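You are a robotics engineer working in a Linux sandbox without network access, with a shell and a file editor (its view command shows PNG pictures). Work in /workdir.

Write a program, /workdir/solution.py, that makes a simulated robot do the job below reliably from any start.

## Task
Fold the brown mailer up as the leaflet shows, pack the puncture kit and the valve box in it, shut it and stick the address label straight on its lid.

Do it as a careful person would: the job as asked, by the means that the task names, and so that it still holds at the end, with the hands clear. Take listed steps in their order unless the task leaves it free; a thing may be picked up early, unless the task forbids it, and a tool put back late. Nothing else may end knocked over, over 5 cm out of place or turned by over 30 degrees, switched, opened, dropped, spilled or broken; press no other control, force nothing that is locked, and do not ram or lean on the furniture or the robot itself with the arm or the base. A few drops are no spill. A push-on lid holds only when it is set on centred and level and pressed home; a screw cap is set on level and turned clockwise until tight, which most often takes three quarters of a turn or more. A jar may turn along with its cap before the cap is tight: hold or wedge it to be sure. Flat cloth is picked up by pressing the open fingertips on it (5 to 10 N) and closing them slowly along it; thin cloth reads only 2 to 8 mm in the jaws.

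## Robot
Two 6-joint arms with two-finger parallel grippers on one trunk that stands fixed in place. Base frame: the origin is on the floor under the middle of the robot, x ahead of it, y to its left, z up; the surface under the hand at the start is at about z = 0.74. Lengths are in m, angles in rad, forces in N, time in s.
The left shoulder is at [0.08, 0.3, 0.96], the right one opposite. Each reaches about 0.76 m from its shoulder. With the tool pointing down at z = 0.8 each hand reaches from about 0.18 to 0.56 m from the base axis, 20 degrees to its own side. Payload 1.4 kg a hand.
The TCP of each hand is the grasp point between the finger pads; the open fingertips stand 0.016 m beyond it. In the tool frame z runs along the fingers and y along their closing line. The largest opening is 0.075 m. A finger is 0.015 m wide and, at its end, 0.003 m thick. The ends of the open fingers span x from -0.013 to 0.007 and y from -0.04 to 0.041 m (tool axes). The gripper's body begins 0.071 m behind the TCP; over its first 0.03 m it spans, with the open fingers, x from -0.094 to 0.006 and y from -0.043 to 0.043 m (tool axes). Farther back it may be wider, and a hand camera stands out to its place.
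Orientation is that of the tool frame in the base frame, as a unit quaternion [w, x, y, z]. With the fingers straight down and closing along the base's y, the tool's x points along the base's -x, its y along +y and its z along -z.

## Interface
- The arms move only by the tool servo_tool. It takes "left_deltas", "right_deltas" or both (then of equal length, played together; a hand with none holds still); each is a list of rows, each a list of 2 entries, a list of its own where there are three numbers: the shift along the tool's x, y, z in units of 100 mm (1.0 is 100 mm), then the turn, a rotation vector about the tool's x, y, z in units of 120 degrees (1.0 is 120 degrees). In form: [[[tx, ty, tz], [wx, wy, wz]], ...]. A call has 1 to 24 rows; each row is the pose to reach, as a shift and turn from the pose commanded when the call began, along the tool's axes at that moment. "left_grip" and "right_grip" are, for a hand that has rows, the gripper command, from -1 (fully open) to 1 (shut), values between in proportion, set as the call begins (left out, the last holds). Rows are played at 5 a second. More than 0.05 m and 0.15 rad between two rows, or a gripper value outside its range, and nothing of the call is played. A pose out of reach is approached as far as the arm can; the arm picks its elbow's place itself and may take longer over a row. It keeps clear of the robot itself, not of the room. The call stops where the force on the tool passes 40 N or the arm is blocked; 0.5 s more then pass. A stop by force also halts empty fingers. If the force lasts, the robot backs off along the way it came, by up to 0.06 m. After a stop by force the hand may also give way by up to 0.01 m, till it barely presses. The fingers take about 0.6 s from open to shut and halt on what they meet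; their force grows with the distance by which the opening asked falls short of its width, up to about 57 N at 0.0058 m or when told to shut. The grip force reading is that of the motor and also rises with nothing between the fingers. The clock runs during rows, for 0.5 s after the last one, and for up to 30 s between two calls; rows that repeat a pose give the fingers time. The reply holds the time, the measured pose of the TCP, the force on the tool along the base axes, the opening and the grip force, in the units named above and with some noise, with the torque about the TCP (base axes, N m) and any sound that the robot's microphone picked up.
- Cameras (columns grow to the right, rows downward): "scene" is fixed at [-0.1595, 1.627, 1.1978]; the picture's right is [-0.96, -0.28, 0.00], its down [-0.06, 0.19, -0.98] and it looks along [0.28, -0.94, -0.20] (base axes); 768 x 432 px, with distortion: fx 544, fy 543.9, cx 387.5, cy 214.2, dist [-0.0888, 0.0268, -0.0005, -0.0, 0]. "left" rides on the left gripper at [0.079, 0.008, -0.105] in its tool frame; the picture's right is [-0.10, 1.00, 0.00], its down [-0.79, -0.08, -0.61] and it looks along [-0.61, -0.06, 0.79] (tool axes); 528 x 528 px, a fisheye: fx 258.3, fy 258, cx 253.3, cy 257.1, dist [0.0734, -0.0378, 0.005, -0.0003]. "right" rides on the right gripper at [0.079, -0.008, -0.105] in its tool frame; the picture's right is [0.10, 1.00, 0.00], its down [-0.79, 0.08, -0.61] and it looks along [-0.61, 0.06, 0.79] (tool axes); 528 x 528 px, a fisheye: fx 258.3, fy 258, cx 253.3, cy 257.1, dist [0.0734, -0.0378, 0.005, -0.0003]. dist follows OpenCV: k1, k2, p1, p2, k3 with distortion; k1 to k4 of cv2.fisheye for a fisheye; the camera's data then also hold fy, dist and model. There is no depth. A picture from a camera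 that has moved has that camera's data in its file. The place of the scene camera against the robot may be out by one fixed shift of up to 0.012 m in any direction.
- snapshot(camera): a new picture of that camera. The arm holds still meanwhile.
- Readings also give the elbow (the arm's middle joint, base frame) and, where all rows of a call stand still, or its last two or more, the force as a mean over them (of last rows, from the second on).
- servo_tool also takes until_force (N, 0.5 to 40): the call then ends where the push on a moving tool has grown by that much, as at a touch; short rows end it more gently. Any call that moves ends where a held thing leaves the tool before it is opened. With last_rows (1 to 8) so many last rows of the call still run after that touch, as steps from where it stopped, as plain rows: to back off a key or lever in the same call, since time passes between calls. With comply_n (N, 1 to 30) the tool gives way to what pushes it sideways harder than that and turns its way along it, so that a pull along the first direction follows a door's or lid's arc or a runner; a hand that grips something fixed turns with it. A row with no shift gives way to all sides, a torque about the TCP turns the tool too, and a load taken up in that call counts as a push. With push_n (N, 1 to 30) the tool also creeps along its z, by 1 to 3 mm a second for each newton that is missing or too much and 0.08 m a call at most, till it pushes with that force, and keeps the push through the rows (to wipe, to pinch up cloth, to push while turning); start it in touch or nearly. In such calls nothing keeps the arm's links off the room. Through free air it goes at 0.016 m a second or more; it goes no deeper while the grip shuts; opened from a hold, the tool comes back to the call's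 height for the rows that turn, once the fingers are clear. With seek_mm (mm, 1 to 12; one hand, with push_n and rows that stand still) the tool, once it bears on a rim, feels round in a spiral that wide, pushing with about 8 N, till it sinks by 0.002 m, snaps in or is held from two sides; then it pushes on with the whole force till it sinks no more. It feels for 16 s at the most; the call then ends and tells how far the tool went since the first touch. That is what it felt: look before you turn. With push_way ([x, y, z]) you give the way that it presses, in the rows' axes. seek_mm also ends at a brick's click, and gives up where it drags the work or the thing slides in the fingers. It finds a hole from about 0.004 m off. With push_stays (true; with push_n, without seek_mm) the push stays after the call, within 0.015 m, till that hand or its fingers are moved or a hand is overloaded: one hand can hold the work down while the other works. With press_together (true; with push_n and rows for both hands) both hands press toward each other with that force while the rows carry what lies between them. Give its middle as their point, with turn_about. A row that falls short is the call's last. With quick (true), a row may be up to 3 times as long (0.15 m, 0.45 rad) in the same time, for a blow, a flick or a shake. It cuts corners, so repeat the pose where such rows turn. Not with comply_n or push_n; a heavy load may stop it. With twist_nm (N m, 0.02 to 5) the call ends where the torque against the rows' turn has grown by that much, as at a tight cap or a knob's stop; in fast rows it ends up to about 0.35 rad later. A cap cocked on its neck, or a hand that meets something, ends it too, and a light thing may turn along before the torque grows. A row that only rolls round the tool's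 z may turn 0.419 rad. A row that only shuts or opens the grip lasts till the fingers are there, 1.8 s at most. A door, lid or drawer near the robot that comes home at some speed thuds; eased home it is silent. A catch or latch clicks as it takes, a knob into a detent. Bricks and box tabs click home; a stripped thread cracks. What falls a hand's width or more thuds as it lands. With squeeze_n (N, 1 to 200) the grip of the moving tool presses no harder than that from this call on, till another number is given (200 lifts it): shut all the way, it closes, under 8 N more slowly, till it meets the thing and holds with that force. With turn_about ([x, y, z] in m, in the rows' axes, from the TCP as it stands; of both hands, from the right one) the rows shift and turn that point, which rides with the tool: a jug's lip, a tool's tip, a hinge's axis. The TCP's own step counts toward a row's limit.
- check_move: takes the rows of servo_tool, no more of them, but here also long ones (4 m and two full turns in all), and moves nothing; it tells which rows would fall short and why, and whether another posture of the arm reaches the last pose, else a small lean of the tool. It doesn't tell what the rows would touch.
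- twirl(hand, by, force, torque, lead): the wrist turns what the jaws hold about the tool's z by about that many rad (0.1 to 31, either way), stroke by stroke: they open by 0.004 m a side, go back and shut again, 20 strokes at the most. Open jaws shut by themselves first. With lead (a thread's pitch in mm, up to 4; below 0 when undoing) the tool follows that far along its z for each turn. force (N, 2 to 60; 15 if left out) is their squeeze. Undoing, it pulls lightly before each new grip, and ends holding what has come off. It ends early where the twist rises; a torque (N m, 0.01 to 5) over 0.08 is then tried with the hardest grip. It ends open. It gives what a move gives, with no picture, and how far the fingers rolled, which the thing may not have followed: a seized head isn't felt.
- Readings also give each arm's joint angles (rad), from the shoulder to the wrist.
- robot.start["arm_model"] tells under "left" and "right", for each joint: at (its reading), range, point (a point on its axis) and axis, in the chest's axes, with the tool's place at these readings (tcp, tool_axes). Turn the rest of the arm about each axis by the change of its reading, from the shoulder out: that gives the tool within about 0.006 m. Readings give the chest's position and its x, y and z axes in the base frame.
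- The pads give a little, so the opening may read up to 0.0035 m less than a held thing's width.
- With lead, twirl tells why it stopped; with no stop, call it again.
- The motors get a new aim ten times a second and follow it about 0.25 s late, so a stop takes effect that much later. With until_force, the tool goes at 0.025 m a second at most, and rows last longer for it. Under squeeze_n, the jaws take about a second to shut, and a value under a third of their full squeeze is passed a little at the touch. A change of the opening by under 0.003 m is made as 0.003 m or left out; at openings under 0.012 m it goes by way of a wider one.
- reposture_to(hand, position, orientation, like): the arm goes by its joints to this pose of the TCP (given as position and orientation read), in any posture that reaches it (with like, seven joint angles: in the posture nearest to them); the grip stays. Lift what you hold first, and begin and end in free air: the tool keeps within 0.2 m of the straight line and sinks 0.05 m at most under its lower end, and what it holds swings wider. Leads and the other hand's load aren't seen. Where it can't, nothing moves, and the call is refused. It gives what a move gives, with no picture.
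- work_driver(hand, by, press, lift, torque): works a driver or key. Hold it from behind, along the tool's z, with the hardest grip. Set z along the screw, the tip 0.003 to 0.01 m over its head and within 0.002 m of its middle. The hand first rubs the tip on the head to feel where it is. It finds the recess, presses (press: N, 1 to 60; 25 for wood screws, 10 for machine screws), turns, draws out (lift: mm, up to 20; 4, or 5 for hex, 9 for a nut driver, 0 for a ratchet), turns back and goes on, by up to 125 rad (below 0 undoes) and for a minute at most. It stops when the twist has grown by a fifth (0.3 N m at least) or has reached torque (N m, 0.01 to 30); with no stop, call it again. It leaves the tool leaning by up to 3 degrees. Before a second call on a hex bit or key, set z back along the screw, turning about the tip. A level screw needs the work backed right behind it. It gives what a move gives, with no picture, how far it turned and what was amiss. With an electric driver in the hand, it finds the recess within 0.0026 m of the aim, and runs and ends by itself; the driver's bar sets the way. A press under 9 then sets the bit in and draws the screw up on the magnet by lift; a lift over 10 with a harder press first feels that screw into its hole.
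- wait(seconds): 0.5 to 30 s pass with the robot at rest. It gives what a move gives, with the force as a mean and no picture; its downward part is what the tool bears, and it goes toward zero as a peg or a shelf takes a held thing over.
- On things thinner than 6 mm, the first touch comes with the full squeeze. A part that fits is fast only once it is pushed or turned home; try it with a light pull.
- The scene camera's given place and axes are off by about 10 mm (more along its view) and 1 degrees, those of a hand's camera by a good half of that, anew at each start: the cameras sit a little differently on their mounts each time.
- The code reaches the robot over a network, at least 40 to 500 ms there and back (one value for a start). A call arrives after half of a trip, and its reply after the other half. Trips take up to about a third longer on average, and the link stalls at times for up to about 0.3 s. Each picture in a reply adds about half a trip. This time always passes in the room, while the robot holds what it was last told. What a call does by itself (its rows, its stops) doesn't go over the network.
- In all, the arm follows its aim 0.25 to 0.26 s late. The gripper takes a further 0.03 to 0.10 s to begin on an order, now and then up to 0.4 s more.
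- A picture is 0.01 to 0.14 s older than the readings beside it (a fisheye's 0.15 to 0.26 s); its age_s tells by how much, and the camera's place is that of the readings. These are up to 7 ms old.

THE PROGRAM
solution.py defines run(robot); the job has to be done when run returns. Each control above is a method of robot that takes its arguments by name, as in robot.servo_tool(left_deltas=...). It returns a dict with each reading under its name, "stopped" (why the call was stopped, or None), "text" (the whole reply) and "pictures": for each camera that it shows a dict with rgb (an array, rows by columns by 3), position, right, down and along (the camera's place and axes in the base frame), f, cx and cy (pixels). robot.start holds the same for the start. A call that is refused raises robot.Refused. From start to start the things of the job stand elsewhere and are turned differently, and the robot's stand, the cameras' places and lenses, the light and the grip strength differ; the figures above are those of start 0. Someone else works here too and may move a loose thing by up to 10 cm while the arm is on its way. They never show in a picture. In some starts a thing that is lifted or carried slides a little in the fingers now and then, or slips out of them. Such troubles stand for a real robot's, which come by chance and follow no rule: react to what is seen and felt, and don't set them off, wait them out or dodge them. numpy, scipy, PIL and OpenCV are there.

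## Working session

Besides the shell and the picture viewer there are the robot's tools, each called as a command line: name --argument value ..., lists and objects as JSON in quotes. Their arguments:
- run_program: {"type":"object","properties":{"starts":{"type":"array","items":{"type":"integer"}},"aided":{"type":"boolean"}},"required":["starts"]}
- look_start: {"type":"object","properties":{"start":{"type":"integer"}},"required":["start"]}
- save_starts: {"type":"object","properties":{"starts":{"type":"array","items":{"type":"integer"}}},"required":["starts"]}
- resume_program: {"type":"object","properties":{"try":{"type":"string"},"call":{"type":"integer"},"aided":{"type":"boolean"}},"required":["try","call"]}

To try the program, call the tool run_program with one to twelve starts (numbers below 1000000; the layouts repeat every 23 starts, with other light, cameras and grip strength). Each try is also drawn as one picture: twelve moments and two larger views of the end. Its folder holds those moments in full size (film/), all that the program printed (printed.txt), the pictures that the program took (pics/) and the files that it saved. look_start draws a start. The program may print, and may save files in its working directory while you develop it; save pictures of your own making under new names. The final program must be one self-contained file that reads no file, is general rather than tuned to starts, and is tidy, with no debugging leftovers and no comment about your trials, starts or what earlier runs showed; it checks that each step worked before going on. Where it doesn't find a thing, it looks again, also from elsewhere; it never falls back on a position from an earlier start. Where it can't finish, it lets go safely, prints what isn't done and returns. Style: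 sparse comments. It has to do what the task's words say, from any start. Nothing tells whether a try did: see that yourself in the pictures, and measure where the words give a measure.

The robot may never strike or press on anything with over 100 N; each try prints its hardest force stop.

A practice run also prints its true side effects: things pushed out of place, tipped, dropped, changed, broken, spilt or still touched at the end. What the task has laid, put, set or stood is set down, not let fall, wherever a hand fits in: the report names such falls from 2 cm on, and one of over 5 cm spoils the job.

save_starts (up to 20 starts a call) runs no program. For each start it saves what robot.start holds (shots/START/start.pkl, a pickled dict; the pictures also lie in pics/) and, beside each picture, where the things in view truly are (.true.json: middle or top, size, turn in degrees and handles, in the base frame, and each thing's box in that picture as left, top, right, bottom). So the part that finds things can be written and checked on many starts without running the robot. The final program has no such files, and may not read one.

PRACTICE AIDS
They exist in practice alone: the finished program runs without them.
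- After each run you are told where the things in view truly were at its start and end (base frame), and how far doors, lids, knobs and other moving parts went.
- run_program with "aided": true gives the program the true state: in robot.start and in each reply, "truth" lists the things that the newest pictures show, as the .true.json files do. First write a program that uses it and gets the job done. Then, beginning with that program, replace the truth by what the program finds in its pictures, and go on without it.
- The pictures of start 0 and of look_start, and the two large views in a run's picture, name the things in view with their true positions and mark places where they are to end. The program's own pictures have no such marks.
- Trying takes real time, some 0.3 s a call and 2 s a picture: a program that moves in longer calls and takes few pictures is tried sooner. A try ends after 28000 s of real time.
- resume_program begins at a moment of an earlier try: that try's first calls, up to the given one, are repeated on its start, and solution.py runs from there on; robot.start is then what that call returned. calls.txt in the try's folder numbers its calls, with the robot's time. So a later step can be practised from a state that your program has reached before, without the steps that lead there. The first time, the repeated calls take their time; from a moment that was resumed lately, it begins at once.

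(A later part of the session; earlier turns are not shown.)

```bash
cd /workdir/dev && cat p3_room.py p4_plan.py
```

```text
# ---------------------------------------------------------------- keeping clear

# Balls (x, y, z, radius) in mm from the fingertip, in the tool's axes.
FINGER_BALLS = vec((0, 2, -4, 4), (0, 3, -15, 6), (-10, 3, -22, 6), (-2, 6, -32, 8), (-20, 5, -36, 7), (-4, 10, -50, 10),
                   (-22, 9, -52, 9), (-40, 6, -50, 8), (-6, 13, -72, 13), (-30, 13, -72, 13), (-55, 10, -70, 11),
                   (-72, 8, -72, 9), (-87, 6, -76, 7))
BODY_BALLS = vec(*[(x, y, -102, 16) for x in (-79, -56, -32, -9) for y in (-28, 0, 28)],
                 (0, 0, -141, 11), (30, 0, -139, 13), (60, 0, -137, 14), (91, 0, -135, 22),
                 (-44, 0, -135, 29), (-44, 0, -160, 29), (-44, 0, -185, 29))
RADII = np.r_[FINGER_BALLS[:, 3], FINGER_BALLS[:, 3], BODY_BALLS[:, 3], 31, 31, 30, 40, [38] * 5, 50, 30, 20] * MM
FINGERS = 2 * len(FINGER_BALLS)
LINK = np.arange(len(RADII)) >= FINGERS + len(BODY_BALLS) - 4
# The robot keeps its own links farther apart than it does its hands.
KEEP_OFF = np.r_[0.009 * LINK[:-3], 0.02, 0.025, 0.03]
WIDE = 0.075


def hand_balls(tip, R, gap):
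    finger = FINGER_BALLS[:, :3] * MM
    local = np.vstack([finger, finger * vec(1, -1, 1), BODY_BALLS[:, :3] * MM])
    local = local + np.multiply.outer(gap, np.outer(np.repeat([0.5, -0.5, 0], [len(finger)] * 2 + [len(BODY_BALLS)]), (0, 1, 0)))
    return tip[..., None, :] + local @ np.swapaxes(R, -1, -2)


def balls(side, q, gap):
    """Centres of the balls that cover a hand and its forearm."""
    points, axes, R = chain(side, q)
    shoulder, elbow, knuckle, wrist = (points[..., k, None, :] for k in (1, 2, 3, 4))
    motor = wrist + side * axes[..., 4, None, :] * vec([0.04], [0.068]) + 0.1 * (knuckle - wrist)
    bow = np.cross(axes[..., 2, None, :], elbow - knuckle) * vec(0, 0.03, 0.06, 0.06, 0.06, 0.04, 0)[:, None]
    return np.concatenate([hand_balls(points[..., 5, :] + R @ HAND, R, gap), motor, (wrist + knuckle) / 2,
                           knuckle + (elbow - knuckle) * np.linspace(0, 1, 7)[:, None] + bow,
                           elbow + (shoulder - elbow) * vec([0.25], [0.5])], -2)


class Block:
    """An upright box."""

    def __init__(self, x, y, yaw, size, floor=TABLE):
        self.centre, self.yaw, self.half = vec(x, y, floor + size[2] / 2), yaw, vec(*size) / 2

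    def distance(self, points):
        return norm(np.maximum(np.abs((points - self.centre) @ rz(self.yaw)) - self.half, 0))

    @property
    def pose(self):
        return np.r_[self.centre[:2], self.yaw]

    def silhouette(self, eye):
        """Points on the outline as seen from eye, in the block's axes, and the way that each edge runs."""
        facing = (eye - self.centre) @ rz(self.yaw) * vec([1], [-1]) > self.half
        points, ways = [], []
        for k, a, b in product(range(3), (0, 1), (0, 1)):
            i, j = (k + 1) % 3, (k + 2) % 3
            if facing[a, i] != facing[b, j]:
                for t in np.linspace(-0.85, 0.85, int(self.half[k] / (2 * MM))):
                    points.append(np.roll((t, 1 - 2 * a, 1 - 2 * b), k) * self.half)
                    ways.append(np.eye(3)[k])
        return np.array(points), np.array(ways)

    def trace(self, view, image, least, reaches=(26, 16, 10, 6, 4, 3), height_sd=0.3 * MM):
        """Move the block so that its outline lies where the image falls off. Gives the share of it that matches."""
        start = np.r_[self.centre, self.yaw]
        x, info = start.copy(), np.diag(vec(0.03, 0.03, height_sd, 0.5) ** -2)
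        for reach in reaches:
            local, ways = self.silhouette(view.p)

            def pixels(x, ahead=0):
                return view.project(x[:3] + (local + ahead * ways) @ rz(-x[3]))

            normal = unit((pixels(x, MM) - pixels(x)) @ rz(1.571)[:2, :2])
            normal *= np.sign(((pixels(x) - view.project(x[:3])) * normal).sum(1))[:, None]
            steps = np.arange(-reach - 2, reach + 2.1, 0.5)
            line = view.sample(image, pixels(x)[:, None] + normal[:, None] * steps[None, :, None])
            score = (line[:, 1:-5] - line[:, 5:-1]) / 2 + (line[:, :-6] - line[:, 6:]) / 2
            offset, height = peak(score * np.exp(-0.5 * (steps[3:-3] / (1.5 * reach)) ** 2), steps[3:-3])
            target = pixels(x) + normal * offset[:, None]
            seen = view.inside(pixels(x))
            for _ in range(3):
                error = ((pixels(x) - target) * normal).sum(1)
                J = np.transpose([((pixels(x + d) - target) * normal).sum(1) - error for d in np.eye(4) * 1e-5]) / 1e-5
                weight = seen * (height > least) / (1 + (4 * error / reach) ** 2) / (reach / 2) ** 2
                x -= np.linalg.solve(info + J.T @ (J * weight[:, None]), info @ (x - start) + J.T @ (weight * error))
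            self.centre, self.yaw = x[:3].copy(), x[3]
        return np.sum(seen & (height > least) & (np.abs(error) < 1.3)) / max(seen.sum(), 0.7 * len(seen))

    def outline(self):
        corners = vec((1, 1, 0), (-1, 1, 0), (-1, -1, 0), (1, -1, 0)) * self.half
        edges = [np.linspace(a, b, int(norm(b - a) / 0.015) + 2) for a, b in zip(corners, np.roll(corners, 1, 0))]
        return self.centre + np.vstack(edges) @ rz(-self.yaw)


SHELF = Block(0, 0, 0, (0.3, 0.84, 0.063), 0.83)
SHELF_MARGIN = 0.02


def beyond_outline(k, points):
    along = unit(np.roll(OUTLINES[k], -1, 0) - OUTLINES[k])
    normal = np.c_[along[:, 1], -along[:, 0]]
    return (points @ normal.T - (OUTLINES[k] * normal).sum(1)).max(-1)


def card_distance(shape, points, without=()):
    best = np.full(points.shape[:-1], np.inf)
    for k, name in enumerate(NAMES):
        if name not in without:
            local = (points - shape.t[k]) @ shape.R[k]
            best = np.minimum(best, np.hypot(np.maximum(beyond_outline(k, local[..., :2]), 0), local[..., 2]))
    return best - CARD / 2 * MM


def apart(a, b):
    """Least room between two arms' balls; b may hold several poses."""
    pad = RADII + KEEP_OFF
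    b = b.reshape(-1, 3)
    squares = (a * a).sum(-1)[..., None] + (b * b).sum(-1) - 2 * a @ b.T
    return (np.sqrt(np.maximum(squares, 0)) - pad[:, None] - np.resize(pad, len(b))).min((-1, -2))


class Room:
    """What the arms must stay clear of, and ways round it."""

    def __init__(self, body, eyes):
        self.body, self.eyes = body, eyes
        self.blocks = {}
        self.table = Block(0.5, 0, 0, (0.7, 1, 0))

    def without(self, *names):
        room = copy(self)
        room.blocks = {name: block for name, block in self.blocks.items() if name not in names}
        return room

    def on_table(self, points):
        """How far the points are inside the table's edge."""
        return (self.table.half - np.abs((points - self.table.centre) @ rz(self.table.yaw)))[..., :2].min(-1)

    def other(self, arm):
        return self.body.arms[arm.side > 0]

    def standing(self, arm):
        return balls(arm.side, np.array([inverse(arm.side, *pose) for pose in (arm.aim, arm.command)]), arm.gap)

    def free(self, centres):
        """Room between the balls and everything but the mailer, the other arm and, for fingers, the table."""
        room = SHELF.distance(centres) - SHELF_MARGIN
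        room[..., FINGERS:] = np.minimum(room, centres[..., 2] - TABLE)[..., FINGERS:]
        room[..., 0] = np.minimum(room[..., 0], self.on_table(centres[..., 0, :]) + 0.02 + 10 * np.maximum(centres[..., 0, 2] - TABLE - 8 * MM, 0))
        for block in self.blocks.values():
            room = np.minimum(room, block.distance(centres))
        return (room - RADII).min(-1)

    def clearance(self, arm, q, gap):
        centres = balls(arm.side, q, gap)
        near = np.minimum(card_distance(self.eyes.shape, centres), centres[..., 2] - TABLE) - RADII
        room = [near.min(-1), self.free(centres), apart(centres, self.standing(self.other(arm)))]
        if arm.cargo is not None:
            tip, R = forward(arm.side, q)
            points = tip[..., None, :] + arm.cargo @ np.swapaxes(R, -1, -2)
            room += [card_distance(self.eyes.shape, points).min(-1)] + [block.distance(points).min(-1) for block in self.blocks.values()]
        return np.min(room, 0)

    def home(self, arm):
        return vec(0.27, 0.34 * arm.side, 0.97), DOWN

    def route(self, arm, goal, gap, margin=0.018):
        """Joint angles along a short way to the goal that keeps clear; it may be tight only near its ends."""
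        side, poses = arm.side, [arm.aim, goal, self.home(arm)]
        for (tip, R), length in product(poses[:2], (0.03, 0.07, 0.13, 0.22)):
            back = unit((foot(side) - tip) * vec(1, 1, 0))
            for way in (UP, -R[:, 2], unit(UP + back), unit(UP - self.eyes.shape.R[0][:, 1])):
                poses.append((tip + length * way, R))
            poses.append((tip + length * UP + 0.3 * length * back, tool(deg(np.arctan2(-back[1], -back[0])), 25)))
        nodes = np.array([inverse(side, *pose) for pose in poses])
        nodes = np.vstack([nodes[:2], nodes[2:][leeway(nodes[2:]) > 0.03]])
        ends = balls(side, nodes[:2], gap)
        tight = self.clearance(arm, nodes[:2], gap) - 1.5 * MM
        marks = balls(side, nodes, gap)[:, [0, FINGERS - 1, FINGERS + 15, -12]]
        lengths = norm(marks[:, None] - marks[None]).max(-1) + 0.02 * norm(nodes[:, None] - nodes[None])

        def steps(i, j):
            return nodes[i] + np.linspace(0, 1, int(lengths[i, j] / 0.008) + 2)[1:, None] * (nodes[j] - nodes[i])

        def lack(i, j):
            q = steps(i, j)
            gone = norm(balls(side, q, gap)[:, None, :FINGERS] - ends[None, :, :FINGERS]).max(-1)
            needed = np.minimum(margin, (tight + 0.12 * gone).min(1))
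            return max(0, (needed - self.clearance(arm, q, gap)).max())

        queue, reached = [(0, 0, False, [0])], set()
        while True:
            _, cost, checked, way = heappop(queue)
            if way[-1] in reached:
                continue
            if not checked and len(way) > 1:
                cost += 100 * lack(*way[-2:])
                heappush(queue, (cost + lengths[way[-1], 1], cost, True, way))
                continue
            if way[-1] == 1:
                log("   route", way, "cost %.2f" % cost, "tight", tight * 1e3)  # DEV
                return np.vstack([steps(i, j) for i, j in zip(way, way[1:])])
            reached.add(way[-1])
            for j in set(range(len(nodes))) - reached:
                onward = cost + lengths[way[-1], j] + 0.02
                heappush(queue, (onward + lengths[j, 1], onward, False, way + [j]))

    def go(self, arm, tip, R, gap=None, speed=0.14):
        """Take the hand to a pose through free air, opening it to gap once it is clear of things."""
        def roomy(q):
            return np.minimum(self.clearance(arm, q, arm.gap), self.clearance(arm, q, gap)) > 0.014

        if gap is not None and abs(gap - arm.gap) > 4 * MM and not roomy(inverse(arm.side, *arm.aim)):
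            way = self.route(arm, self.home(arm), arm.gap)
            self.body.play({arm: list(zip(*forward(arm.side, way[:roomy(way).argmax() + 1])))}, speed)
        way = self.route(arm, (tip, R), arm.gap if gap is None else gap)
        self.body.play({arm: list(zip(*forward(arm.side, way)))}, speed, None if gap is None else {arm: 1 - 2 * gap / WIDE})


# ---------------------------------------------------------------- choosing how to do a step

# A fingertip pose in the mailer's frame, with the jaws' gap and the force to exert.
Key = namedtuple("Key", "tip R gap push")
Plan = namedtuple("Plan", "score step arm way seat")
TILTS = np.array([tool(*a) for a in product(range(0, 360, 30), (-20, 0, 20, 40), (-45, -30, -15, 0, 15, 30, 45))])
TURNS = np.arccos(np.clip((np.einsum("aij,bij->ab", TILTS, TILTS) - 1) / 2, -1, 1))
ENOUGH = 0.02


def stacked(keys):
    return Key(*map(np.array, zip(*keys)))


def pick(keys, index):
    return Key(*(a[index] for a in keys))


def placed(key, pose):
    """The key's fingertip pose in the room, for a mailer at pose (x, y, yaw)."""
    turn = rz(pose[..., 2])
    return apply(turn, key.tip) + pose[..., :3] * vec(1, 1, 0) + TABLE * UP, turn @ key.R


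def stylus(point, R, push=(0, 0, 0)):
    """The shut fingers with their lowest corner at point (mm)."""
    corner = -6 * np.tanh(20 * R[..., 2:, 0]) * R[..., 0]
    return Key((np.asarray(point) - corner) * MM, R, 0.0, wrench(push))


def bent(state, **angles):
    state = state.copy()
    for name, angle in angles.items():
        state[2 + INDEX[name]] = rad(angle)
    return state


def local_shape(state):
    return Shape(np.r_[0, 0, 0, state[3:]])


def from_card(centres, states, without=(), skip=0):
    """Room between balls in the mailer's frame and the card in any of the states; skip leaves the fingertips out."""
    keep = np.flatnonzero((np.arange(centres.shape[-2]) >= FINGERS) | (np.arange(centres.shape[-2]) % (FINGERS // 2) >= skip))
    points = centres[..., keep, :] + TABLE * UP
    near = np.min([card_distance(local_shape(state), points, without) for state in states], 0)
    return (np.minimum(near, points[..., 2] - TABLE) - RADII[keep]).min(-1)


def ease_at(room, arm, keys, pose):
    """The room that an arm has at the keys, and the balls that it fills; those of its links as they are commanded."""
    q = inverse(arm.side, *placed(keys, pose))
    told = q + joint_loads(arm.side, q, keys.push @ rz(-pose[..., 2])) * (1 / STIFFNESS + FLEX)
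    centres, as_told = balls(arm.side, q, keys.gap), balls(arm.side, told, keys.gap)
    ease = np.minimum.reduce([0.1 * leeway(q), 0.1 * leeway(told) + 0.01, room.free(centres),
                              (SHELF.distance(as_told) - SHELF_MARGIN - RADII).min(-1)])
    return ease, np.where(LINK[:, None], as_told, centres)


def links_from_card(centres, state, pose):
    return (card_distance(Shape(np.r_[pose[:3], state[3:]]), centres[..., LINK, :]) - RADII[LINK]).min(-1)


class Step:
    """One piece of work: the ways to go about it, the keys of each, and how the other hand may hold the mailer."""
    hold, after = None, {}
    # The room that it wants, and poses of the mailer (x, y, yaw in degrees) near which it tends to have it.
    need, spots = 0.016, [(0.42, 0.04, -90)]

    def offer(self, ways, keys, states, merit, choices=60):
        """Keep the ways for which the mailer itself leaves most room; each key goes with a state of the mailer."""
        best = np.argsort(-merit)[:choices]
        best = best[merit[best] > 0]
        self.ways, self.keys, self.states, self.merit = [ways[k] for k in best], pick(keys, best), states, merit[best]

    def ease(self, room, arm, keys, pose):
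        ease, centres = ease_at(room, arm, keys, pose)
        links = [links_from_card(centres[:, k], state, pose) for k, state in enumerate(self.states)]
        return np.minimum(ease, np.transpose(links)), centres

    def candidates(self, room, arm, pose):
        ease, centres = self.ease(room, arm, self.keys, pose)
        return [(min(e, ENOUGH, m) + 0.1 * (min(e, 0.05) + m), arm, *rest)
                for e, m, *rest in zip(ease.min(1), self.merit, self.ways, centres)]

    def best(self, room, pose):
        found = [way for arm in room.body.arms for way in self.candidates(room, arm, pose)]
        best, seats = Plan(-1, self, None, None, None), {}
        for score, arm, way, worker in sorted(found, key=lambda f: -f[0])[:10]:
            seat = None
            if self.hold and score > best.score:
                if arm not in seats:
                    seats[arm] = self.hold.seats(room, room.other(arm), pose, self.states[::2])
                some, ease, centres = seats[arm]
                ease = np.min([ease] + [apart(centres, pose) for pose in worker], 0)
                seat = self.hold.ways[some[ease.argmax()]]
                score = min(score, min(ease.max(), ENOUGH) + 0.2 * ease.max())
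            if score > best.score:
                best = Plan(score, self, arm, way, seat)
        return best

    def perform(self, job, arm, way, seat):
        holder = job.room.other(arm)
        job.park(arm if self.hold else holder)
        if self.hold:
            self.hold.take(job, holder, seat)
        self.do(job, arm, way, seat)
        job.eyes.expect(10, **self.after)
        if self.hold:
            job.park(arm)
            self.hold.release(job, holder, seat)


class Either:
    """Steps that do the same; whichever has most room is taken."""

    def __init__(self, *steps):
        self.steps, self.need, self.spots = steps, steps[0].need, steps[0].spots

    def best(self, room, pose):
        return max((step.best(room, pose) for step in self.steps), key=lambda plan: plan.score)


class Hold(Step):
    """Ways for a hand to keep the mailer in place; the last key of each is the one that is held."""

    def seats(self, room, arm, pose, states):
        ease, centres = ease_at(room, arm, self.keys, pose)
        ease = np.minimum(ease.min(1), self.merit)
        some = np.argsort(-ease)[:250]
        links = [links_from_card(centres[some, -1], state, pose) for state in states]
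        return some, np.min([ease[some]] + links, 0), centres[some, -1]


# ---------------------------------------------------------------- where to put the mailer

GRID = np.stack(np.meshgrid(np.arange(0.27, 0.64, 0.015), np.arange(-0.245, 0.36, 0.015), rad(np.arange(-180, 180, 7.5)),
                            indexing="ij"), -1)


def wrap(angle):
    return (angle + np.pi) % (2 * np.pi) - np.pi


def between(a, b, count):
    step = b - a
    step[2] = wrap(step[2])
    return a + np.linspace(0, 1, count)[:, None] * step


def travel(a, b):
    return norm((b - a)[..., :2]) + 0.15 * np.abs(wrap((b - a)[..., 2]))


def lack_of_room(steps, room, pose, enough=np.inf):
    """By how much the tightest of the steps falls short; the reckoning ends once that passes enough."""
    lack = -np.inf
    for step in steps:
        if lack < enough:
            lack = max(lack, step.need - step.best(room, pose).score)
    return lack


class Floor:
    """The poses to which the mailer, folded as it is, can be slid without meeting anything."""

    def __init__(self, room, state):
        self.room, self.start = room, state[:3]
        shape, outside = local_shape(state), np.ones((400, 400), np.uint8)
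        for R, t, outline in zip(shape.R, shape.t, OUTLINES):
            cv2.fillConvexPoly(outside, np.int32(np.round((outline @ R[:2, :2].T + t[:2]) / (2 * MM) + 200)), 0)
        self.field = cv2.distanceTransform(outside, cv2.DIST_L2, 5) * 2 * MM
        self.feet = vec(*product((-0.083, 0.083), (-0.062, 0.062), [0]), shape.at("back", 0, 116) * vec(1, 1, 0))
        self.things = np.vstack([block.outline() for block in room.blocks.values()] + [vec(0.1, 0, 0)])
        self.poses = np.vstack([GRID.reshape(-1, 3), self.start])
        clear = np.concatenate([self.clearance(part) for part in np.array_split(self.poses, 20)])
        index = np.arange(len(self.poses) - 1).reshape(GRID.shape[:3])
        near = np.flatnonzero(travel(self.start, self.poses) < 0.03)
        pairs = [(index[1:], index[:-1]), (index[:, 1:], index[:, :-1]), (index, np.roll(index, 1, 2)),
                 (near, np.full_like(near, len(self.poses) - 1))]
        a, b = (np.concatenate([pair[k].ravel() for pair in pairs]) for k in (0, 1))
        tight = np.minimum(clear[a], clear[b])
        a, b, tight = (v[tight > min(0.012, clear[-1] - 2 * MM)] for v in (a, b, tight))
        cost = (travel(self.poses[a], self.poses[b]) + 1e-6) * (1 + 200 * np.maximum(0.025 - tight, 0))
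        self.cost, self.before = dijkstra(coo_matrix((cost, (a, b)), (len(clear),) * 2), False, len(clear) - 1, True)
        self.cost[:-1][clear[:-1] < 0.014] = np.inf

    def distance(self, poses, points):
        """From the card, with the mailer at each pose, to the nearest of the points."""
        local = (points - poses[..., None, :]) @ rz(poses[..., 2])
        cells = np.clip(np.round(local[..., :2] / (2 * MM) + 200).astype(int), 0, 399)
        return self.field[cells[..., 1], cells[..., 0]].min(-1)

    def clearance(self, poses):
        feet = self.feet @ rz(-poses[..., 2]) + poses[..., None, :]
        return np.minimum(self.distance(poses, self.things), self.room.on_table(feet).min(-1) + 0.01)

    def way_to(self, goal):
        """Poses along a way to the goal, in as few straight slides as may be."""
        stops = [np.where(np.isfinite(self.cost), travel(goal, self.poses), np.inf).argmin()]
        while self.before[stops[-1]] >= 0:
            stops.append(self.before[stops[-1]])
        stops, way = self.poses[stops], [self.start]
        while len(stops) > 1:
            for k, stop in enumerate(stops[:-1]):
                leg = between(way[-1], stop, int(travel(way[-1], stop) / 0.008) + 2)
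                if self.clearance(leg).min() > min(self.clearance(stops[k:]).min(), 0.025) - 3 * MM:
                    break
            way, stops = way + list(leg[1:]), stops[:k + 1]
        return np.array(way)

    def place_for(self, steps):
        """A pose at which the steps have room, or the roomiest found; poses near one that fails are tried late."""
        spots = np.array(steps[0].spots) * (1, 1, rad(1))
        doubt = 0.3 * self.cost + travel(self.poses[:, None], spots).min(1)
        best = lack_of_room(steps, self.room, self.start), self.start
        for _ in range(30):
            k = doubt.argmin()
            if best[0] <= 0 or not np.isfinite(doubt[k]):
                break
            lack = lack_of_room(steps, self.room, self.poses[k], best[0])
            log("    try", self.poses[k] * (1e3, 1e3, deg(1)), "lack %.1f" % (lack * 1e3))  # DEV
            if lack < max(best[0] - MM, 1e-9):
                best = lack, self.poses[k]
            doubt += (0.02 + 5 * min(lack, 0.02)) * np.exp(-(travel(self.poses, self.poses[k]) / 0.05) ** 2)
        return best[1]
```

```bash
cd /workdir/dev && sed -n 1,400p p5_steps.py
```

```text
# ---------------------------------------------------------------- the steps

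class Side:
    """Poses for work at one side of the mailer: the jaws close along u, which runs outward; lengths in mm."""

    def __init__(self, out, flip, along, pitch):
        self.turn, self.flip, self.along, self.pitch = rz(rad(out)), flip, along, pitch

    def key(self, u, z, lean, gap=0, push=(0, 0), finger=1):
        """The end of the outer finger (or, with -1, the inner) at (u, z), the hand leaning outward."""
        R = self.turn @ tool(90 * self.flip, self.pitch, lean * self.flip)
        corner = R @ vec(6 * np.sign(self.pitch), -finger * self.flip * gap / 2, 0) * MM
        tip = self.turn @ vec(u, self.along, z) * MM - corner
        return Key(tip, R, gap * MM, wrench(self.turn @ vec(push[0], 0, push[1]), corner))


def sides(out, alongs, pitches=(-20, -10, 0, 10, 20, 30)):
    return [Side(out, *way) for way in product((1, -1), alongs, pitches)]


def slack(key):
    return key._replace(push=SLACK)


def with_parts(name):
    return [part for part in NAMES if MOVES_WITH[INDEX[part], INDEX[name]]]


class Press(Hold):
    """A fingertip presses on the card."""

    def __init__(self, states, points, force, height=CARD):
        ways = [stylus((*point, height), R, -force * UP) for point in points for R in TILTS]
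        keys = pick(stacked(ways), (slice(None), None))
        self.offer(ways, keys, states, 2 * from_card(hand_balls(*keys[:3]), states, skip=3)[:, 0] - MM, len(ways))

    def take(self, job, arm, seat):
        job.approach(arm, slack(seat)._replace(tip=seat.tip + 10 * MM * UP))
        job.follow(arm, [slack(seat), seat], 0.02)
        job.eyes.moved()

    def release(self, job, arm, seat):
        job.leave(arm, -0.03 * arm.aim[1][:, 2])


class Pinch(Hold):
    """A standing panel is pinched from above; if a wall is named, that is then stood upright."""

    def __init__(self, states, name, points, force=0, wall=None, squeeze=22):
        self.name, self.wall, self.force, self.squeeze = name, wall, force, squeeze
        self.after = {wall: 88} if wall else {}
        ways, state = list(product(points, (1, -1), (-55, -45, -30, -15, 0, 15, 30, 45, 55))), states[0]
        upright = self.stood(state, 90)
        keys = stacked([stacked([self.at(way, state, 40, 36), self.at(way, state, 0, 36), self.at(way, upright, press=force)]) for way in ways])
        centres = hand_balls(*keys[:3])
        room = np.minimum(from_card(centres[:, :2], [state], [name], skip=3).min(1), from_card(centres[:, 2], states[1:] + [upright], [name], skip=3))
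        self.offer(ways, keys, [state, state, upright], 2 * room - 1e-4 * np.abs([way[2] for way in ways]), len(ways))

    def stood(self, state, angle):
        return bent(state, **{self.wall: angle}) if self.wall else state

    def at(self, way, state, off=0, gap=CARD, press=0, lift=0):
        (x, y), flip, pitch = way
        shape, along = local_shape(state), rz(rad(pitch)) @ vec(0, -np.sign(y), 0)
        R = shape.R[INDEX[self.name]] @ np.array([np.cross(flip * UP, along), flip * UP, along]).T
        return Key(shape.at(self.name, x, y + off * np.sign(y)) + (lift * MM - TABLE) * UP, R, gap * MM, wrench(-press * UP))

    def grip(self, job, arm, way):
        job.approach(arm, self.at(way, job.state, 40, 36))
        job.follow(arm, [self.at(way, job.state, 0, 36)], 0.04)
        job.body.settle(arm)
        job.squeeze(arm, self.squeeze)
        job.eyes.moved(3 * MM, 3)

    def take(self, job, arm, way, upright=89):
        self.grip(job, arm, way)
        if self.wall:
            angles = np.linspace(job.eyes.angle(self.wall), upright, 3)
            job.follow(arm, [self.at(way, self.stood(job.state, angle), press=3) for angle in angles], 0.03, 1)
            job.eyes.expect(3, **{self.wall: upright})
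        else:
            job.follow(arm, [self.at(way, job.state, press=self.force)], 0.03, 1)

    def release(self, job, arm, way):
        job.follow(arm, [self.at(way, job.state)], 0.03, 1)
        job.unclasp(arm, 40)
        job.follow(arm, [self.at(way, job.state, 45, 40)], 0.05)
        job.eyes.expect(**{self.wall or self.name: None})
        job.eyes.moved(2 * MM, 1)

    def do(self, job, arm, way, seat):
        self.take(job, arm, way, 93)
        job.dwell(2)
        self.release(job, arm, way)


def handle(states, force=0):
    return Pinch(states, "front", [(x, -88) for x in (-45, -25, 0, 25, 45)], force, "front")


class Slide:
    """A fingertip of each hand bears on the flat card and takes it along a way."""
    POINTS = {"base": [(x, y) for x in (-62, 62) for y in (-42, 42)], "back": [(-45, 90), (45, 90)],
              "lid": [(x, y) for x in (-50, 50) for y in (150, 212)],
              "outer_l": [(-115, -35), (-115, 35)], "outer_r": [(115, -35), (115, 35)]}
    LEANS = np.array([tool(*a) for a in product(range(-90, 91, 30), (-15, 0, 20, 35), (-25, 0, 25))])

    def __init__(self, room, state, poses):
        self.poses = poses
        flat = [name for name in self.POINTS if (np.abs(state[3:-1][MOVES_WITH[INDEX[name]][1:]]) < rad(10)).all()]
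        points = vec(*[(*point, CARD) for name in flat for point in self.POINTS[name]])
        some, found = poses[np.linspace(0, len(poses) - 1, 5).astype(int)], []
        for arm in room.body.arms:
            keys = self.keys(arm, points[:, None, None], self.LEANS[:, None], some)
            ease, centres = ease_at(room, arm, keys, some)
            ease = np.minimum(ease, 2 * room.on_table(centres[..., 0, :])).min(-1)
            ease = np.minimum(ease, 0.03) - 0.03 * (1 + self.LEANS[:, 2, 2])
            k = np.repeat(np.arange(len(points)), 12), np.argsort(-ease, 1)[:, :12].ravel()
            card = 2 * from_card(hand_balls(keys.tip[k], keys.R[k], 0.0), [state], skip=3).min(-1) + 4 * MM
            found.append((points[k[0]], self.LEANS[k[1]], np.minimum(ease[k], card), centres[k]))
        left, right = found
        lever = norm(left[0][:, None] - right[0]) * MM
        score = np.minimum(np.minimum.outer(left[2], right[2]), (lever - 0.13) / 2)
        for j in np.argsort(-score.max(0)):
            score[:, j] = np.min([score[:, j]] + [apart(left[3][:, k], right[3][j, k]) for k in range(len(some))], 0)
        best = np.unravel_index(score.argmax(), score.shape)
        self.score, self.seats = score[best], [(hand[0][k], hand[1][k]) for hand, k in zip(found, best)]

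    @staticmethod
    def keys(arm, point, lean, poses):
        """The hand keeps its bearing to the arm while the card turns under it."""
        reach = placed(Key(point * MM, DOWN, 0, 0), poses)[0] - foot(arm.side)
        return stylus(point, rz(np.arctan2(reach[..., 1], reach[..., 0]) - poses[..., 2]) @ lean, -5 * UP)

    def do(self, job):
        arms = job.body.arms
        job.park(arms[1])
        for arm, seat in zip(arms, self.seats):
            key = self.keys(arm, *seat, job.state[:3])
            job.approach(arm, slack(key)._replace(tip=key.tip + 10 * MM * UP))
        poses = self.poses + np.linspace(1, 0, len(self.poses))[:, None] * wrap(job.state[:3] - self.poses[0])
        tracks = {arm: placed(self.keys(arm, *seat, poses), poses) for arm, seat in zip(arms, self.seats)}

        def both(rows, lift, press, drag, speed):
            job.body.play({arm: [(tips[k] + lift * UP, R[k], wrench(drag * unit(np.gradient(tips, axis=0))[k] - press * UP)) for k in rows]
                           for arm, (tips, R) in tracks.items()}, speed)

        both([0], 0, 0, 0, 0.02)
        both([0], 0, 5, 0, 0.02)
        job.eyes.moved(8 * MM, 4, poses[-1])
        both(range(len(poses)), 0, 5, 2, 0.06)
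        both([-1], 0, 0, 0, 0.03)
        both([-1], 0.02, 0, 0, 0.04)


class Carry:
    """The mailer is dragged along a way by its front wall."""

    def __init__(self, room, state, poses):
        self.poses, self.hold, self.score = poses, handle([state]), -np.inf
        some = poses[np.linspace(0, len(poses) - 1, 7).astype(int)]
        for arm in room.body.arms:
            ease = np.min([self.hold.ease(room, arm, self.hold.keys, pose)[0].min(1) for pose in some], 0)
            ease = np.minimum(np.minimum(ease, self.hold.merit), 0.03) - 1e-4 * np.abs([way[0][0] for way in self.hold.ways])
            if ease.max() > self.score:
                self.score, self.arm, self.way = ease.max(), arm, self.hold.ways[ease.argmax()]

    def do(self, job):
        job.park(job.room.other(self.arm))
        self.hold.grip(job, self.arm, self.way)
        poses = self.poses + np.linspace(1, 0, len(self.poses))[:, None] * wrap(job.state[:3] - self.poses[0])
        key = self.hold.at(self.way, job.state, lift=5)
        job.eyes.moved(4 * MM, 3, poses[-1])
        job.body.play({self.arm: list(zip(*placed(key, poses)))}, 0.06)
        self.hold.release(job, self.arm, self.way)


class Prise(Step):
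    """One fingertip stands on the card while the other, squeezing a flat panel's edge, swings it up till the crease sets."""
    name, hinge, length = "front", 61.5, 55
    spots = [(0.4, 0.04, -55), (0.4, 0.02, -130), (0.38, 0.15, -45), (0.37, 0.14, -145), (0.48, 0.05, 5), (0.48, 0.05, 35),
             (0.48, 0.04, 150), (0.48, 0.04, 178)]

    def __init__(self, state, angle):
        self.angle, self.after = angle, {"front": spring_back(angle)}
        self.rest = max(0, deg(state[2 + INDEX["front"]]))
        ways = sides(-90, (-60, -35, 35, 60), (-10, 0, 10, 20))
        keys = stacked([stacked(self.path(way)[1::3]) for way in ways])
        room = 8 * MM + 2 * from_card(hand_balls(*keys[:3]), [state], with_parts("front"), skip=6).min(-1)
        self.offer(ways, keys, [state] * 4, np.minimum(room, ENOUGH) - 1e-4 * np.abs([way.pitch for way in ways]))

    def path(self, way):
        foot = vec(self.hinge + self.length * np.cos(rad(self.rest)) - 70, CARD)
        key = partial(way.key, lean=2.4, gap=75, finger=-1)
        drop = self.length * np.sin(rad(self.rest))
        keys = [key(foot[0], 13 + drop), key(*foot), key(*foot)._replace(push=wrench(-10 * UP)), key(*foot, push=(0, -28))]
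        keys[-1].push[1] *= 0.75
        for angle in np.linspace(self.rest, self.angle, 7):
            span = vec(self.hinge, 0) + self.length * polar(angle) - foot
            lean = np.arcsin(drop / norm(span)) - np.arctan2(span[1], span[0])
            keys.append(way.key(*foot, deg(lean), np.sqrt(span @ span - drop ** 2), (-6, -28), -1))
        return keys

    def do(self, job, arm, way, seat):
        keys = self.path(way)
        job.approach(arm, keys[0])
        job.follow(arm, keys[1:4], 0.02)
        job.follow(arm, keys[3:4], 0.02, 1, squeeze_n=16, rest=6)
        for part in (keys[4:7], keys[7:9], keys[9:]):
            job.follow(arm, part, 0.01, 1)
        job.follow(arm, [keys[-1]._replace(push=keys[-1].push / 3)], 0.02, -1, squeeze_n=200)
        job.leave(arm)


def finger_skin():
    """Points on a finger, from the end of its gripping face; y runs toward its back."""
    up = np.arange(0, 57, 2.0)
    back, thick = np.interp(up, (0, 22, 36, 56), (5, 16, 27, 56)), np.interp(up, (0, 16, 32, 56), (3, 5.5, 10, 20))
    return np.vstack([np.c_[x, y, -up] for x, share in ((6 + 0 * up, 1), (3 - back / 2, 1), (-back, 0.6)) for y in (0 * up, share * thick)]) * MM


SKIN = finger_skin()


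def spring_back(angle):
    return 0.6 * (angle - 12)


def easiest_paths(ease, turning):
    """For each tilt at the middle key: the cost of the easiest run of tilts through all keys, and that run."""
    cost, middle = np.exp(-np.maximum(ease, -0.05) / 0.006), ease.shape[1] // 2
    total, runs = cost[:, middle].copy(), [np.arange(len(ease))]
    for columns in (range(middle), range(ease.shape[1] - 1, middle, -1)):
        so_far, came = 0, []
        for k in columns:
            options = so_far + cost[:, k] + turning
            came.append(options.argmin(1))
            so_far = options.min(1)
        total += so_far
        runs.reverse()
        for step in came[::-1]:
            runs.append(step[runs[-1]])
    return total, np.transpose(runs)


class Fold(Step):
    """A fingertip pushes a panel round its crease from behind. A route lists (angle, x, y, force), with places on the flat blank."""

    def __init__(self, state, name, touched, routes, seats, press, gap=0.0, dwell=6):
        self.name, self.touched, self.gap, self.dwell = name, touched, gap, dwell
        self.angles = np.linspace(deg(state[2 + INDEX[name]]), routes[0][-1][0], 8)
        self.states = [self.bent(state, angle) for angle in self.angles]
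        usable = np.abs(TILTS[:, 2, 1]) > (0.3 if gap else -1)
        turns, self.tilts = TURNS[usable][:, usable], TILTS[usable]
        self.turning = np.where(turns < rad(37), 0.08 * turns, 1e6)
        self.routes = [self.follow(np.transpose([np.interp(self.angles, *np.transpose(route)[[0, k]]) for k in (1, 2, 3)]))
                       for route in routes]
        self.hold, self.after = self.holder(seats, press), {name: max(spring_back(self.angles[-1]) + 5, self.angles[0])}

    def holder(self, seats, press):
        return Press(self.states, seats, press)

    def bent(self, state, angle):
        return bent(state, **{self.name: angle})

    def leading(self, state, lead):
        return 1 + lead

    def touch(self, shape, point, normal):
        """Where the pushing finger's end is when it bears on the card at or beside the point, and by how much it leads the rest."""
        R = self.tilts
        lower = -np.sign(R[:, 2, 1] + 1e-9)[:, None] * R[..., 1]
        skin = SKIN[:, :1] * R[:, None, :, 0] + SKIN[:, 1:2] * lower[:, None] + SKIN[:, 2:] * R[:, None, :, 2]
        if not self.gap:
            skin = np.concatenate([skin, skin - 2 * SKIN[:, 1:2] * lower[:, None]], 1)
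        upper = np.resize(SKIN[:, 2], skin.shape[1]) < -0.02
        end, lead, some = np.tile(point, (len(R), 1)), np.zeros(len(R)), np.arange(len(R))
        for share in (0.8, 0.8, 0.8, 1):
            depth = np.full(skin[some].shape[:2], -0.03)
            for k in map(INDEX.get, self.touched):
                local = (end[some, None] + skin[some] - shape.t[k]) @ shape.R[k]
                depth = np.maximum(depth, np.where(beyond_outline(k, local[..., :2]) < 0, local[..., 2] + CARD / 2 * MM, -1))
            sunk = np.maximum(depth.max(1), -6 * MM)
            end[some] -= sunk[:, None] * normal
            lead[some] = depth[:, ~upper].max(1) - depth[:, upper].max(1)
            lack = np.maximum(TABLE - end[some, 2] - skin[some, :, 2].min(1), 0)
            end[some] += (share * lack / R[some, 2, 2])[:, None] * R[some, :, 2]
            some = some[lack > 0]
        return end, lower, lead

    def follow(self, marks):
        """For each tilt of the hand: keys that just touch the card, how well they do, and the way in."""
        R, keys, merit, gap = self.tilts, [], [], np.full(len(self.tilts), self.gap)
        for state, (x, y, force) in zip(self.states, marks):
            shape = local_shape(state)
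            k = min(map(INDEX.get, self.touched), key=lambda k: beyond_outline(k, vec(x, y) * MM))
            point, normal = shape.at(NAMES[k], x, y), shape.R[k][:, 2]
            end, lower, lead = self.touch(shape, point, normal)
            tip = end - self.gap / 2 * lower - TABLE * UP
            slant = np.minimum(R[..., 2] @ normal, 0)
            push = force * (1 + slant ** 2)[:, None] * unit(normal - slant[:, None] * R[..., 2])
            keys.append(Key(tip, R, gap, np.stack([push, np.cross(self.gap / 2 * lower, push)], 1)))
            centres = hand_balls(tip, R, gap)
            body = card_distance(shape, centres[:, FINGERS:] + TABLE * UP) - RADII[FINGERS:centres.shape[1]]
            overlap = -beyond_outline(k, ((end - shape.t[k]) @ shape.R[k])[:, :2])
            merit.append(np.min([8 * MM + 2 * from_card(centres, [state], self.touched, skip=3), 4 * MM + 2 * body.min(1),
                                 0.1 * (slant + 0.95), 8 * MM + 3 * overlap,
                                 0.05 + (end - point) @ normal, self.leading(state, lead)], 0))
            if len(keys) == 1:
                away = tip - 0.012 * (R[..., 2] + normal)
                away[:, 2] = np.maximum(away[:, 2], np.minimum(tip[:, 2] + 8 * MM, 0.025))
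        return Key(*(np.swapaxes(a, 0, 1) for a in stacked(keys))), np.transpose(merit), away

    def candidates(self, room, arm, pose):
        found, columns = [], np.arange(len(self.states))
        for keys, merit, away in self.routes:
            ease, centres = self.ease(room, arm, keys, pose)
            ease = np.minimum(ease, merit)
            cost, runs = easiest_paths(np.minimum(ease, 0.03), self.turning)
            for run in runs[np.argsort(cost)[:8]]:
                least = ease[run, columns].min()
                found.append((min(least, ENOUGH) + 0.2 * least - 5e-4 * self.turning[run[1:], run[:-1]].sum() / 0.08,
                              arm, (pick(keys, (run, columns)), away[run[0]]), centres[run, columns]))
        return found

    def do(self, job, arm, way, seat):
        keys = [pick(way[0], k) for k in range(len(self.states))]
        outside = slack(keys[0])._replace(tip=way[1])
        low = self.gap and keys[0].tip[2] < 0.02
        job.approach(arm, outside)
        if low:
            job.follow(arm, [outside._replace(tip=np.r_[outside.tip[:2], keys[0].tip[2]], push=wrench(-UP))], 0.02)
        job.follow(arm, [keys[0]._replace(push=keys[0].push / 2 - wrench(2 * UP * low))], 0.02)
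        job.bear(arm, keys[1:] + keys[-1:])
        job.dwell(self.dwell)
        job.eyes.expect(12, **self.after)
        job.follow(arm, [slack(key) for key, angle in zip(keys, self.angles) if angle > spring_back(self.angles[-1]) - 20][::-1], 0.08)
        job.leave(arm, -0.04 * arm.aim[1][:, 2])


class Front(Fold):
    spots = Prise.spots

    def __init__(self, state, angle):
        routes = [[(0, x, -108, 4), (60, x, -106, 4.5), (angle, x, -103, 5)] for x in (-35, 35)]
        super().__init__(state, "front", with_parts("front"), routes, list(product((-45, -20, 0, 20, 45), (10, 35))), 24, 0.03, 4)


class Tilt(Fold):
    """With the back wall held down, the base is swung up: that opens the way to get behind the wall."""
    spots = Prise.spots

    def __init__(self, state, angle):
        routes = [[(0, x, -108, 1.5), (30, x, -106, 1.5), (angle, x, -100, 1.5)] for x in (-35, 35)]
        super().__init__(state, "back", with_parts("front"), routes, list(product((-50, -25, 0, 25, 50), (88, 98))), 20, 0.03, 4)
        self.after["rock"] = self.after["back"]

    def bent(self, state, angle):
        return bent(state, back=angle, rock=angle)


class Flatten(Step):
    """A mailer that has come to rest on its back wall is tipped back onto its base."""
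    name, after, need = "rock", {"rock": 0}, 0.008

    def __init__(self, state):
        states = [bent(state, rock=share * deg(state[-1])) for share in (1, 1, 0.5, 0)]
        ways = list(product(product((-50, 0, 50), (0, 25)), TILTS[TILTS[:, 2, 2] < -0.8]))
        shapes = list(map(local_shape, states))
        keys = stacked([stacked([stylus((shape.at("base", *point, off) - TABLE * UP) / MM, R) for shape, off in zip(shapes, (18, 2, 2, 3))])
                        for point, R in ways])
        centres = hand_balls(*keys[:3])
        room = np.min([from_card(centres[:, k], [s], skip=3) for k, s in enumerate(states)], 0)
        self.offer([pick(keys, k) for k in range(len(ways))], keys, states, 2 * room, 200)

    def do(self, job, arm, way, seat):
        job.approach(arm, pick(way, 0))
        job.follow(arm, [pick(way, k) for k in (1, 2, 3)], 0.03)
        job.leave(arm)


class Back(Fold):
    need, spots = 0.009, Prise.spots

    def __init__(self, state, angle):
        routes = [[(30, s * 90, 168, 1.5), (60, s * 80, 160, 1.5), (95, s * 55, 135, 2), (125, s * 20, 105, 4), (angle, s * 20, 105, 7)]
                  for s in (-1, 1)]
        super().__init__(state, "back", ["back", "lid", "wing_l", "wing_r"], routes, list(product((-115, 115), (-40, -15))), 14, dwell=25)


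class Ear(Fold):
    """An ear is pushed low down and with the very fingertip, or its wall would bend instead."""
    need = 0.014

    def __init__(self, state, name, angle):
        self.wall = NAMES[PARENT[INDEX[name]]]
        x, y = 123 * (1 if name.endswith("_r") else -1), 75 * (1 if self.wall == "back" else -1)
        route = [(0, x, y, 1), (80, x, 1.05 * y, 1.3), (angle, x, y, 1.5)]
```

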